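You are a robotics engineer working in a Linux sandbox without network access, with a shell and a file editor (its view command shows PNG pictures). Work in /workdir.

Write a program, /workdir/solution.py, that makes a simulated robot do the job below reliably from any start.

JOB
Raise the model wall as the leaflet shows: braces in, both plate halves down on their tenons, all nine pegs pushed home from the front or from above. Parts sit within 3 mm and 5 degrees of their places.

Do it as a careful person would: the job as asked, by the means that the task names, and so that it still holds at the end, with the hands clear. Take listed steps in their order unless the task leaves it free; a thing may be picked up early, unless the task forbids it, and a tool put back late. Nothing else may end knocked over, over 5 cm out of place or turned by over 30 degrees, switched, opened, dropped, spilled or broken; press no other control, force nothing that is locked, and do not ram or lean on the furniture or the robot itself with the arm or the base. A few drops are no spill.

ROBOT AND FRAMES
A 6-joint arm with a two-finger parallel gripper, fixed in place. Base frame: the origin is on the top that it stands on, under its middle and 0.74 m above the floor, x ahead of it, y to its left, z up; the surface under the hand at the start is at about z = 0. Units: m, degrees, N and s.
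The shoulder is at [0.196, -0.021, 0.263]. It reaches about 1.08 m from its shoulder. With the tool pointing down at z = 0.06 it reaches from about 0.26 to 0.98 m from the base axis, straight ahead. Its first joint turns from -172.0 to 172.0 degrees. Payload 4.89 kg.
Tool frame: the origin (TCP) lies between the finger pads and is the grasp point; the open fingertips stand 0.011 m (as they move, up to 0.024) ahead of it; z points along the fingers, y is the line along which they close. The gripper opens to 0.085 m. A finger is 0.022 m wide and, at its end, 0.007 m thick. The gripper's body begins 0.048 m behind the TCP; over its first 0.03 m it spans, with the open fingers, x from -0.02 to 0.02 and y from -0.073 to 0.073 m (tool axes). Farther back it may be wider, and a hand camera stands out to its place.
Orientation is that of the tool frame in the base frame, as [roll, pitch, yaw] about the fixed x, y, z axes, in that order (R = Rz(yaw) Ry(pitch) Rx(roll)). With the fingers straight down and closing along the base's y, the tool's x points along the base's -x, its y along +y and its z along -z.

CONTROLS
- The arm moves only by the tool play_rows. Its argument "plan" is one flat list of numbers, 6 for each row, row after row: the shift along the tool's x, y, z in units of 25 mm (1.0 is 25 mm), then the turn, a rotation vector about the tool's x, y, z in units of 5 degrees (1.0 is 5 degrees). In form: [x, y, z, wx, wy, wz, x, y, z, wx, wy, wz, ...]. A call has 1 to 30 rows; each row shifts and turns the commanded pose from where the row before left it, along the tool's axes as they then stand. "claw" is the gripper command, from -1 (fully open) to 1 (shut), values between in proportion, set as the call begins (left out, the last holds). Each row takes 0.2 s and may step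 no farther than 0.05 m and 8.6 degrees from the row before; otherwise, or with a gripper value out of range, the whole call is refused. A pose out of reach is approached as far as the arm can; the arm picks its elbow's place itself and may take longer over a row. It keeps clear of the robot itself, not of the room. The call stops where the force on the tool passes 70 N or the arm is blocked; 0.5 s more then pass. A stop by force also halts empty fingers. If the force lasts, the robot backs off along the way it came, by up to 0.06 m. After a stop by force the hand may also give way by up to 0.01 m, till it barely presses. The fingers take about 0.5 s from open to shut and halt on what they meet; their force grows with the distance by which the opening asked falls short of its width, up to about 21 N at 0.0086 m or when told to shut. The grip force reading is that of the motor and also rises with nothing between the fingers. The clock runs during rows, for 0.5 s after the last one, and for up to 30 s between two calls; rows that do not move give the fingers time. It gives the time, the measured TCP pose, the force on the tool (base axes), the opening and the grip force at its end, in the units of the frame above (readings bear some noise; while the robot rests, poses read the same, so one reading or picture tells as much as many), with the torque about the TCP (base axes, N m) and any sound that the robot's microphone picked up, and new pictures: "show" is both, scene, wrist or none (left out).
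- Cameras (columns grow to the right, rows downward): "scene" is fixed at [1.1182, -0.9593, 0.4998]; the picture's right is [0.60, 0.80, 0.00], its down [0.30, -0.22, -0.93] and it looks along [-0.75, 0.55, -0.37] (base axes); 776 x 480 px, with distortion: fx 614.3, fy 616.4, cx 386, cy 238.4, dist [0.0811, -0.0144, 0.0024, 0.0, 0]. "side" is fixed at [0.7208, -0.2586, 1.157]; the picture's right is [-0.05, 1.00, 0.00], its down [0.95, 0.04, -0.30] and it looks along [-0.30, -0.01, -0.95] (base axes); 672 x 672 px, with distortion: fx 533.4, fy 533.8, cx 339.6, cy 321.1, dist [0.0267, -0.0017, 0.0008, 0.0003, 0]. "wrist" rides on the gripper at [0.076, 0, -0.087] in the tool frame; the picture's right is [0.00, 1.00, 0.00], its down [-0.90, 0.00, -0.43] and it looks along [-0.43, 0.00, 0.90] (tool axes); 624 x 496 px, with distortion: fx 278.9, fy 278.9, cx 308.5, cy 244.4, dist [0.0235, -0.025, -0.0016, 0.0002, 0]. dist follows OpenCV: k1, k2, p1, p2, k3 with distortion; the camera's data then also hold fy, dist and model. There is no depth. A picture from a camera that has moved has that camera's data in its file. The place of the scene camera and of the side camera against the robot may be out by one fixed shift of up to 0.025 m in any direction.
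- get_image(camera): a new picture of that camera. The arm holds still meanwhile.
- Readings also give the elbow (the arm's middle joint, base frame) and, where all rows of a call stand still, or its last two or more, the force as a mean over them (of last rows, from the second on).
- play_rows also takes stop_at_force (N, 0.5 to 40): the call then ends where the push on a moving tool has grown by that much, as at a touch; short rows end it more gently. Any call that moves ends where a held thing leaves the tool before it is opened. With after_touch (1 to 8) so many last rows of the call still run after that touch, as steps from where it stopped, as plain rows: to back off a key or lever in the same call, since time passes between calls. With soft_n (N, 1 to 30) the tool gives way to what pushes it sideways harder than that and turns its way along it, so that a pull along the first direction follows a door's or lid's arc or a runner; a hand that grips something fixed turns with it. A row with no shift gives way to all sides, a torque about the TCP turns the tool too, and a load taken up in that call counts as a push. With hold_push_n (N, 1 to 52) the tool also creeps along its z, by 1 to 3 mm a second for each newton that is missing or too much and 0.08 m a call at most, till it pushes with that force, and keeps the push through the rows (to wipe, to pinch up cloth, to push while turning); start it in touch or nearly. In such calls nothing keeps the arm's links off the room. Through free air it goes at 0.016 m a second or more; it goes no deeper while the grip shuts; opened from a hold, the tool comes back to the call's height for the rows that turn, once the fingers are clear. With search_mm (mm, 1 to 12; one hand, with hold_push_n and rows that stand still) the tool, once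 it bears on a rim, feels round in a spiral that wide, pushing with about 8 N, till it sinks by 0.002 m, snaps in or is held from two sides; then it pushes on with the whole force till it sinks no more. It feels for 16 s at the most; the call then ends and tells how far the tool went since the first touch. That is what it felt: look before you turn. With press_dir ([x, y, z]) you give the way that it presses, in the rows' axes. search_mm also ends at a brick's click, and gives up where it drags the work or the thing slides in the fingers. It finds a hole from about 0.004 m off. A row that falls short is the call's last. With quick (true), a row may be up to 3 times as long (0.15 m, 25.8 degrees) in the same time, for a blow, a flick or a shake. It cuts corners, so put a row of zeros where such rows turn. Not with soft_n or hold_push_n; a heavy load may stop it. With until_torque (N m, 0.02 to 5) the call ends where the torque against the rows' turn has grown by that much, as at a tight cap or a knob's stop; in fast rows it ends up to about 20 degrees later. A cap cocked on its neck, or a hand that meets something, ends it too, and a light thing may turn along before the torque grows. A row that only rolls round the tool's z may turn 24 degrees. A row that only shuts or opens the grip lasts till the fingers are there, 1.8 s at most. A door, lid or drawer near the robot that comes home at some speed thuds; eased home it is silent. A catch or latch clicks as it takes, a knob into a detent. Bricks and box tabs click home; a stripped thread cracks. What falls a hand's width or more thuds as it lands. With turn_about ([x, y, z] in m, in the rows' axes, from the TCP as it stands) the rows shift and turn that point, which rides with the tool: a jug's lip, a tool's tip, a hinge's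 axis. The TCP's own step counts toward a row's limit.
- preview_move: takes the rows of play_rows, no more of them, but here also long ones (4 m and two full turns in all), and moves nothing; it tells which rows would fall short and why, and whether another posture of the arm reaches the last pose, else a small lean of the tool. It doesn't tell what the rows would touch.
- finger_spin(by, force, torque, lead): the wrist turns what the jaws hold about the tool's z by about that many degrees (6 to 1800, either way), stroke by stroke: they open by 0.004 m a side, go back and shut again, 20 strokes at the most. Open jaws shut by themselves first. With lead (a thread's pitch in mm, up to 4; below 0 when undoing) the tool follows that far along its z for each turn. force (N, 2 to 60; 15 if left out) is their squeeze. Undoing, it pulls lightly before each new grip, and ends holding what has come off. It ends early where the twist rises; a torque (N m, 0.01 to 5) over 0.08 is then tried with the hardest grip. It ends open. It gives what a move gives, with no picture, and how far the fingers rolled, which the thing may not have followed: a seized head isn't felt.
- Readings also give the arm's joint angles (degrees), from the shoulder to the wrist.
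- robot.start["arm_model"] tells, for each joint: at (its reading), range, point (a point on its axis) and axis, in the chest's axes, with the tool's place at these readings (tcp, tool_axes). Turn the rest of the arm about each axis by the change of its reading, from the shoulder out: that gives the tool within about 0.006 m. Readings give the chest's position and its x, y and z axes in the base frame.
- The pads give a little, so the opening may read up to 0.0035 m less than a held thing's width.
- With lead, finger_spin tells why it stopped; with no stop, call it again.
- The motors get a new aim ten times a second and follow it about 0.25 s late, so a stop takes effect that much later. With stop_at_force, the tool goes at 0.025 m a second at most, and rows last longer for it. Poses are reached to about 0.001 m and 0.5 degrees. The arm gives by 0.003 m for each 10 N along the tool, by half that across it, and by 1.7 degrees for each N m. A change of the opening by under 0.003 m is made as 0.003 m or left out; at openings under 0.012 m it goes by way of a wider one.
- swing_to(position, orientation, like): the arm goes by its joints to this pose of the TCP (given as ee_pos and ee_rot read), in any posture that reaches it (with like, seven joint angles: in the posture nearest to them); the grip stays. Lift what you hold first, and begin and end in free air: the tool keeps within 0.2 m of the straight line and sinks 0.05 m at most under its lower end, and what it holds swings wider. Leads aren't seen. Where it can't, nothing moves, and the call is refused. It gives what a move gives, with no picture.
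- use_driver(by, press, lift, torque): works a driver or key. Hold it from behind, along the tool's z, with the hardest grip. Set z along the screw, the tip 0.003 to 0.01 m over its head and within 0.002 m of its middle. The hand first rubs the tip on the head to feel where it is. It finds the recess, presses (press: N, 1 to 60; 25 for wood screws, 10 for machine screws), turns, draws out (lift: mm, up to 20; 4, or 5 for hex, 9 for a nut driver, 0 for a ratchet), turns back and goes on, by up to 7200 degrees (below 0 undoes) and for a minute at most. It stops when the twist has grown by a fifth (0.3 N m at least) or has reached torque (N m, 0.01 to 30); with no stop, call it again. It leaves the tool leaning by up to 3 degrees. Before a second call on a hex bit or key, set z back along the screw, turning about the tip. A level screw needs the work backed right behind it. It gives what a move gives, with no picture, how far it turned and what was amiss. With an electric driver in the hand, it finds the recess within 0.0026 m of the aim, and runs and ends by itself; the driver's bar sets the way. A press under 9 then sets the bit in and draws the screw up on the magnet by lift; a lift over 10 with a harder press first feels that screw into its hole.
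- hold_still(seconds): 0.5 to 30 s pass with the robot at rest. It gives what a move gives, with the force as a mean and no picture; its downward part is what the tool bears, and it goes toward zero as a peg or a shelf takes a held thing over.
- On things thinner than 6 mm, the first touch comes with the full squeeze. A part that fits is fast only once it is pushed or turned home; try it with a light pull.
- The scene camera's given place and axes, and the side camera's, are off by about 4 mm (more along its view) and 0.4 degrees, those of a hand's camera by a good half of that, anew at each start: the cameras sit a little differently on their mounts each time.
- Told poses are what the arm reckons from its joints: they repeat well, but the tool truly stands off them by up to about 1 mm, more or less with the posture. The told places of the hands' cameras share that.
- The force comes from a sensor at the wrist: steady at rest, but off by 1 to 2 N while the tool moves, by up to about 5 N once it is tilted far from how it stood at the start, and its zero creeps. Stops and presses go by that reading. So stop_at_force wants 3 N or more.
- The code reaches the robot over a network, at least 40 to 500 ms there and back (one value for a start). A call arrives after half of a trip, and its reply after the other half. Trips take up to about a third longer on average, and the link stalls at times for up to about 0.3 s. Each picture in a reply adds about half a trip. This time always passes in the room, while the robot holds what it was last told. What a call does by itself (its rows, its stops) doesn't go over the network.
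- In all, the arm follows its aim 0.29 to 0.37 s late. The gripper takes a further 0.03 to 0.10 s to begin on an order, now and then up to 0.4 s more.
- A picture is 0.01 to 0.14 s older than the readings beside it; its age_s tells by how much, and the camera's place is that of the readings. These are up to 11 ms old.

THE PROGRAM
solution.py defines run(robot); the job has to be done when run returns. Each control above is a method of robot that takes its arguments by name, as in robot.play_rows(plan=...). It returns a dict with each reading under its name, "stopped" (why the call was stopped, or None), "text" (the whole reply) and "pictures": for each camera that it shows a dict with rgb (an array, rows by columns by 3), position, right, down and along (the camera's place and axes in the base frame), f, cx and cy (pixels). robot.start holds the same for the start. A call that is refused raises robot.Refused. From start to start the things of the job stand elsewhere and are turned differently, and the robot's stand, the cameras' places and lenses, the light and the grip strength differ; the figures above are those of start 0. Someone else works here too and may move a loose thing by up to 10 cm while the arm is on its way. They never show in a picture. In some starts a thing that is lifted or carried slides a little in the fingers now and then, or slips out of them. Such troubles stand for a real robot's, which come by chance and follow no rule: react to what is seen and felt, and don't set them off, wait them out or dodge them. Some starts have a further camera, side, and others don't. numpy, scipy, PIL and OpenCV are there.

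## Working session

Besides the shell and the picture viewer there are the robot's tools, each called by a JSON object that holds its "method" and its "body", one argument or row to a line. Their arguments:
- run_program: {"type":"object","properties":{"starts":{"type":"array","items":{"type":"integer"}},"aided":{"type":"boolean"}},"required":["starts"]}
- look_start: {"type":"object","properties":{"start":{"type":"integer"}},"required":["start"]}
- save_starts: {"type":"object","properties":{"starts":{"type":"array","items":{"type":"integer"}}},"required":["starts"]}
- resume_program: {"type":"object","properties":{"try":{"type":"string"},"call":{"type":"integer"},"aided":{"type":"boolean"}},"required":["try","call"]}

Start 0 reads:
t: 0.0
ee_pos: [0.1246, -0.4591, 0.2533]
ee_rot: [-179.9, 0.0, 179.9]
ft_force: [0.0, 0.0, 0.0]
moment: [0.0, 0.0, 0.0]
grip_width: 0.0851
gripper_force: 0.0
joint angles: [-98.8, 0.3, 0.0, 119.2, 119.6, 90.0, -98.7]
elbow: [0.0671, -0.0029, 0.688]
chest position: [0.0, 0.0, 0.263]
chest axes: [[1.0, 0.0, 0.0], [0.0, 1.0, 0.0], [0.0, 0.0, 1.0]]
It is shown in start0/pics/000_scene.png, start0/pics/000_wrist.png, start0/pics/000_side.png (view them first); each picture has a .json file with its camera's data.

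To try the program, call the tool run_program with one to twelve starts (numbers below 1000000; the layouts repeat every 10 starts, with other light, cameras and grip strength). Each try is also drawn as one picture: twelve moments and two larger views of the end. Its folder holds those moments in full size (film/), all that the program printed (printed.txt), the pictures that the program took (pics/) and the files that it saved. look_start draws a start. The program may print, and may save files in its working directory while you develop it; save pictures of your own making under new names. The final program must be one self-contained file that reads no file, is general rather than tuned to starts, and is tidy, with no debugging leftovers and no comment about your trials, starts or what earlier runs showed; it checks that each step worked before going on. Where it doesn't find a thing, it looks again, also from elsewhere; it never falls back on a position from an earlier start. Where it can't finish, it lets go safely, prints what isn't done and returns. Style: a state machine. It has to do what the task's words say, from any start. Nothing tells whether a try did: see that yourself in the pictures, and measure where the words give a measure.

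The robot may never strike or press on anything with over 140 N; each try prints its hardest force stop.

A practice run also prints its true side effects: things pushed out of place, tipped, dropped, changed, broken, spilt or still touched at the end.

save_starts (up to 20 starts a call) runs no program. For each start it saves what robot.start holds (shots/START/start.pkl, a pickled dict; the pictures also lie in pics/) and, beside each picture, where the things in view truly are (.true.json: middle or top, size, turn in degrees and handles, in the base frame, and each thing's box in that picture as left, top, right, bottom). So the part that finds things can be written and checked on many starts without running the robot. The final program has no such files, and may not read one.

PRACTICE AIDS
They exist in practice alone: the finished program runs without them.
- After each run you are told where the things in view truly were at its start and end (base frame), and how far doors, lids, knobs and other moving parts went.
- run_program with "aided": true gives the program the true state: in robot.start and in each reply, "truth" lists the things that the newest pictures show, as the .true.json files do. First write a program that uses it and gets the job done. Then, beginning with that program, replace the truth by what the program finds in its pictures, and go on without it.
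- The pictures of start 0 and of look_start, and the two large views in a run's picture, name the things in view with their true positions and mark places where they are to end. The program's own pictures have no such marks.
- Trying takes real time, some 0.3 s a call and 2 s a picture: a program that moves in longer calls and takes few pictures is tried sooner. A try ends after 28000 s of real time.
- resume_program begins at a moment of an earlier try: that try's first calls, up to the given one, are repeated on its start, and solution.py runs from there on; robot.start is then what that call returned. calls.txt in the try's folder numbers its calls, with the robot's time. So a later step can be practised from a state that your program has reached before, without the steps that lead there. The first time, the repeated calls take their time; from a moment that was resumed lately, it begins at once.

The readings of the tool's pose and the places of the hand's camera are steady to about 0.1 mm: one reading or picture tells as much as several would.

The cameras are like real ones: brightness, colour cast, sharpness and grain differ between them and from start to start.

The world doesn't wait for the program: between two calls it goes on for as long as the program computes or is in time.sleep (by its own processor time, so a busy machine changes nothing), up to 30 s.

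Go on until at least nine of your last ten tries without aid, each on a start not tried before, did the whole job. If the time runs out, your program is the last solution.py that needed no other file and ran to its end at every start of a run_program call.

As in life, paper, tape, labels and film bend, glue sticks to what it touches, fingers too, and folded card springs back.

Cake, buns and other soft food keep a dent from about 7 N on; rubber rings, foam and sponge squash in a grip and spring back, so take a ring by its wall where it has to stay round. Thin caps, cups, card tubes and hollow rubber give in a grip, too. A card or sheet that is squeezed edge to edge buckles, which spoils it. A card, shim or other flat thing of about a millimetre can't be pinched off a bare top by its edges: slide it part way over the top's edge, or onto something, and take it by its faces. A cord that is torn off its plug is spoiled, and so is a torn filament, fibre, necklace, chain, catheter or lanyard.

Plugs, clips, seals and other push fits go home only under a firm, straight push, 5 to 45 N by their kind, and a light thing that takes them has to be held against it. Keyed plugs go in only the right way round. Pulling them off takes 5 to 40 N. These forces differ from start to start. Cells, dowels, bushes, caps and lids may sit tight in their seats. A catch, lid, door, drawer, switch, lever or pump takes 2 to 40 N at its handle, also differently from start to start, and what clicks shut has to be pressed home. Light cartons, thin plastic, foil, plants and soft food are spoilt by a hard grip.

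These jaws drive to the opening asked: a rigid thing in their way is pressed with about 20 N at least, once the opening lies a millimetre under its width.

```bash
cd /workdir; ls -laR . | head -50; cat start0/pics/*.json; nproc; free -g; python3 -c "import cv2, scipy, numpy; print(cv2.__version__, scipy.__version__, numpy.__version__)"; pip list 2>/dev/null
```

```text
.:
total 16
drwxr-xr-x  4 agent agent 4096 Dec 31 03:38 .
drwxr-xr-x 22 root  root  4096 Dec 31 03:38 ..
drwxr-xr-x  2 agent agent 4096 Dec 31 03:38 pics
drwxr-xr-x  3 agent agent 4096 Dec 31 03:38 start0

./pics:
total 8
drwxr-xr-x 2 agent agent 4096 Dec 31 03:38 .
drwxr-xr-x 4 agent agent 4096 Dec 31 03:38 ..

./start0:
total 12
drwxr-xr-x 3 agent agent 4096 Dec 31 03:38 .
drwxr-xr-x 4 agent agent 4096 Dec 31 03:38 ..
drwxr-xr-x 2 agent agent 4096 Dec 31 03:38 pics

./start0/pics:
total 1560
drwxr-xr-x 2 agent agent   4096 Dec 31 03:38 .
drwxr-xr-x 3 agent agent   4096 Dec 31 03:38 ..
-rw-r--r-- 1 agent agent    272 Jan  1  1970 000_scene.json
-rw-r--r-- 1 agent agent 617515 Jan  1  1970 000_scene.png
-rw-r--r-- 1 agent agent    274 Jan  1  1970 000_side.json
-rw-r--r-- 1 agent agent 555539 Jan  1  1970 000_side.png
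-rw-r--r-- 1 agent agent    274 Jan  1  1970 000_wrist.json
-rw-r--r-- 1 agent agent 400471 Jan  1  1970 000_wrist.png
{"position": [1.1182, -0.9593, 0.4998], "right": [0.5969, 0.8023, 0.0], "down": [0.2961, -0.2202, -0.9294], "along": [-0.7457, 0.5547, -0.369], "f": 614.3, "cx": 386.0, "cy": 238.4, "fy": 616.4, "dist": [0.0811, -0.0144, 0.0024, 0.0, 0], "model": "radial", "age_s": 0.101}{"position": [0.7208, -0.2586, 1.157], "right": [-0.0452, 0.999, 0.0], "down": [0.9532, 0.0431, -0.2993], "along": [-0.299, -0.0135, -0.9542], "f": 533.4, "cx": 339.6, "cy": 321.1, "fy": 533.8, "dist": [0.0267, -0.0017, 0.0008, 0.0003, 0], "model": "radial", "age_s": 0.101}{"position": [0.0493, -0.4587, 0.34], "right": [-0.0001, 1.0, -0.0025], "down": [0.9034, 0.0013, 0.4288], "along": [0.4289, -0.0022, -0.9034], "f": 278.9, "cx": 308.5, "cy": 244.4, "fy": 278.9, "dist": [0.0235, -0.025, -0.0016, 0.0002, 0], "model": "radial", "age_s": 0.047}2
               total        used        free      shared  buff/cache   available
Mem:               3           0           3           0           0           3
Swap:              0           0           0
4.12.0 1.16.1 2.3.5
```

View /workdir/start0/pics/000_scene.png

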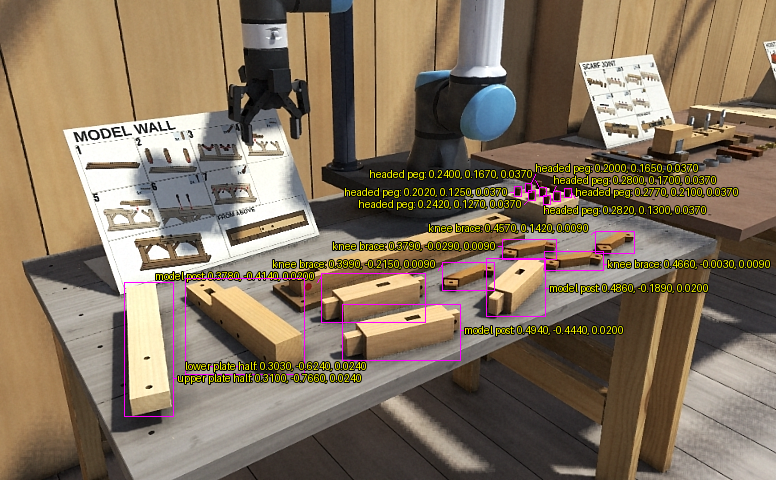

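View /workdir/start0/pics/000_wrist.png

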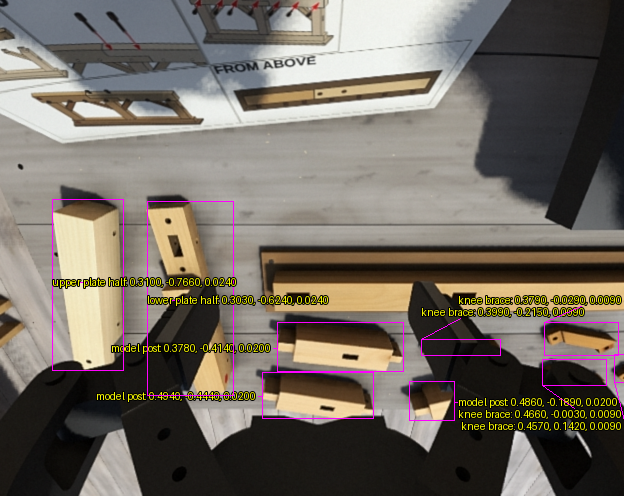

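View /workdir/start0/pics/000_side.png

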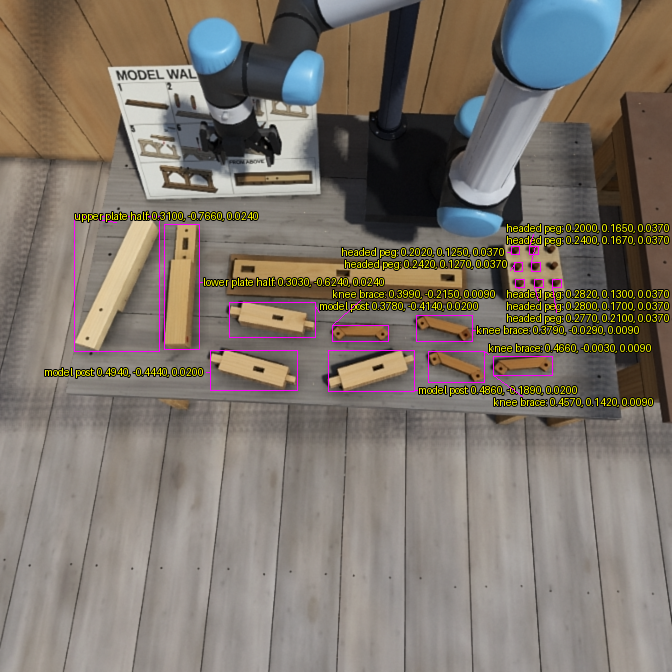

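{"method": "save_starts", "body": {
  "starts": [0,1,2,3,4,5,6,7,8,9,10,11,12,13,14,15,16,17,18,19]
}}

```text
shots/0: start.pkl, pics/000_scene.true.json, pics/000_wrist.true.json, pics/000_side.true.json
shots/1: start.pkl, pics/000_scene.true.json, pics/000_wrist.true.json, pics/000_side.true.json
shots/2: start.pkl, pics/000_scene.true.json, pics/000_wrist.true.json, pics/000_side.true.json
shots/3: start.pkl, pics/000_scene.true.json, pics/000_wrist.true.json, pics/000_side.true.json
shots/4: start.pkl, pics/000_scene.true.json, pics/000_wrist.true.json, pics/000_side.true.json
shots/5: start.pkl, pics/000_scene.true.json, pics/000_wrist.true.json, pics/000_side.true.json
shots/6: start.pkl, pics/000_scene.true.json, pics/000_wrist.true.json, pics/000_side.true.json
shots/7: start.pkl, pics/000_scene.true.json, pics/000_wrist.true.json, pics/000_side.true.json
shots/8: start.pkl, pics/000_scene.true.json, pics/000_wrist.true.json, pics/000_side.true.json
shots/9: start.pkl, pics/000_scene.true.json, pics/000_wrist.true.json, pics/000_side.true.json
shots/10: start.pkl, pics/000_scene.true.json, pics/000_wrist.true.json, pics/000_side.true.json
shots/11: start.pkl, pics/000_scene.true.json, pics/000_wrist.true.json, pics/000_side.true.json
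shots/12: start.pkl, pics/000_scene.true.json, pics/000_wrist.true.json, pics/000_side.true.json
shots/13: start.pkl, pics/000_scene.true.json, pics/000_wrist.true.json, pics/000_side.true.json
shots/14: start.pkl, pics/000_scene.true.json, pics/000_wrist.true.json, pics/000_side.true.json
shots/15: start.pkl, pics/000_scene.true.json, pics/000_wrist.true.json, pics/000_side.true.json
shots/16: start.pkl, pics/000_scene.true.json, pics/000_wrist.true.json, pics/000_side.true.json
shots/17: start.pkl, pics/000_scene.true.json, pics/000_wrist.true.json, pics/000_side.true.json
shots/18: start.pkl, pics/000_scene.true.json, pics/000_wrist.true.json, pics/000_side.true.json
shots/19: start.pkl, pics/000_scene.true.json, pics/000_wrist.true.json, pics/000_side.true.json
```

```bash
cd /workdir; ls -R shots | head -40; cat shots/0/pics/*side*.true.json
```

```text
shots:
0
1
10
11
12
13
14
15
16
17
18
19
2
3
4
5
6
7
8
9

shots/0:
pics
start.pkl

shots/0/pics:
000_scene.json
000_scene.png
000_scene.true.json
000_side.json
000_side.png
000_side.true.json
000_wrist.json
000_wrist.png
000_wrist.true.json

shots/1:
pics
start.pkl
{"time_s": 0.0, "things": [{"name": "model post", "centre": [0.494, -0.444, 0.02], "size": [0.04, 0.044, 0.191], "yaw": 77.0, "tilt": 90, "foot_top_z": [0.0, 0.04], "box": [210, 350, 297, 390]}, {"name": "model post", "centre": [0.378, -0.414, 0.02], "size": [0.04, 0.044, 0.191], "yaw": 82.0, "tilt": 90, "foot_top_z": [0.0, 0.04], "box": [229, 302, 315, 337]}, {"name": "model post", "centre": [0.486, -0.189, 0.02], "size": [0.04, 0.044, 0.191], "yaw": 109.0, "tilt": 90, "foot_top_z": [0.0, 0.04], "box": [328, 350, 414, 391]}, {"name": "knee brace", "centre": [0.399, -0.215, 0.009], "size": [0.126, 0.031, 0.018], "yaw": 92.0, "tilt": 0, "foot_top_z": [0.0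, 0.018], "box": [332, 325, 388, 341]}, {"name": "knee brace", "centre": [0.379, -0.029, 0.009], "size": [0.126, 0.031, 0.018], "yaw": 77.0, "tilt": 0, "foot_top_z": [0.0, 0.018], "box": [416, 315, 472, 341]}, {"name": "knee brace", "centre": [0.466, -0.003, 0.009], "size": [0.126, 0.031, 0.018], "yaw": 70.0, "tilt": 0, "foot_top_z": [0.0, 0.018], "box": [428, 351, 484, 382]}, {"name": "knee brace", "centre": [0.457, 0.142, 0.009], "size": [0.126, 0.031, 0.018], "yaw": 98.0, "tilt": 0, "foot_top_z": [0.0, 0.018], "box": [493, 356, 552, 375]}, {"name": "lower plate half", "centre": [0.303, -0.624, 0.024], "size": [0.297, 0.044, 0.048], "yaw": -176.0, "tilt": 0, "foot_top_z": [0.0, 0.048], "box": [164, 224, 199, 349]}, {"name": "upper plate half", "centre": [0.31, -0.766, 0.024], "size": [0.317, 0.044, 0.048], "yaw": 165.0, "tilt": 0, "foot_top_z": [0.0, 0.048], "box": [74, 216, 159, 351]}, {"name": "headed peg", "centre": [0.282, 0.13, 0.037], "size": [0.013, 0.013, 0.062], "yaw": 94.0, "tilt": 0, "foot_top_z": [0.006, 0.068], "box": [515, 279, 524, 287]}, {"name": "headed peg", "centre": [0.242, 0.127, 0.037], "size": [0.013, 0.013, 0.062], "yaw": 94.0, "tilt": 0, "foot_top_z": [0.006, 0.068], "box": [514, 262, 522, 271]}, {"name": "headed peg", "centre": [0.202, 0.125, 0.037], "size": [0.013, 0.013, 0.062], "yaw": 94.0, "tilt": 0, "foot_top_z": [0.006, 0.068], "box": [511, 246, 519, 254]}, {"name": "headed peg", "centre": [0.28, 0.17, 0.037], "size": [0.013, 0.013, 0.062], "yaw": 94.0, "tilt": 0, "foot_top_z": [0.006, 0.068], "box": [534, 279, 543, 287]}, {"name": "headed peg", "centre": [0.24, 0.167, 0.037], "size": [0.013, 0.013, 0.062], "yaw": 94.0, "tilt": 0, "foot_top_z": [0.006, 0.068], "box": [531, 262, 540, 271]}, {"name": "headed peg", "centre": [0.2, 0.165, 0.037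], "size": [0.013, 0.013, 0.062], "yaw": 94.0, "tilt": 0, "foot_top_z": [0.006, 0.068], "box": [529, 246, 538, 254]}, {"name": "headed peg", "centre": [0.277, 0.21, 0.037], "size": [0.013, 0.013, 0.062], "yaw": 94.0, "tilt": 0, "foot_top_z": [0.006, 0.068], "box": [552, 279, 561, 287]}]}
```

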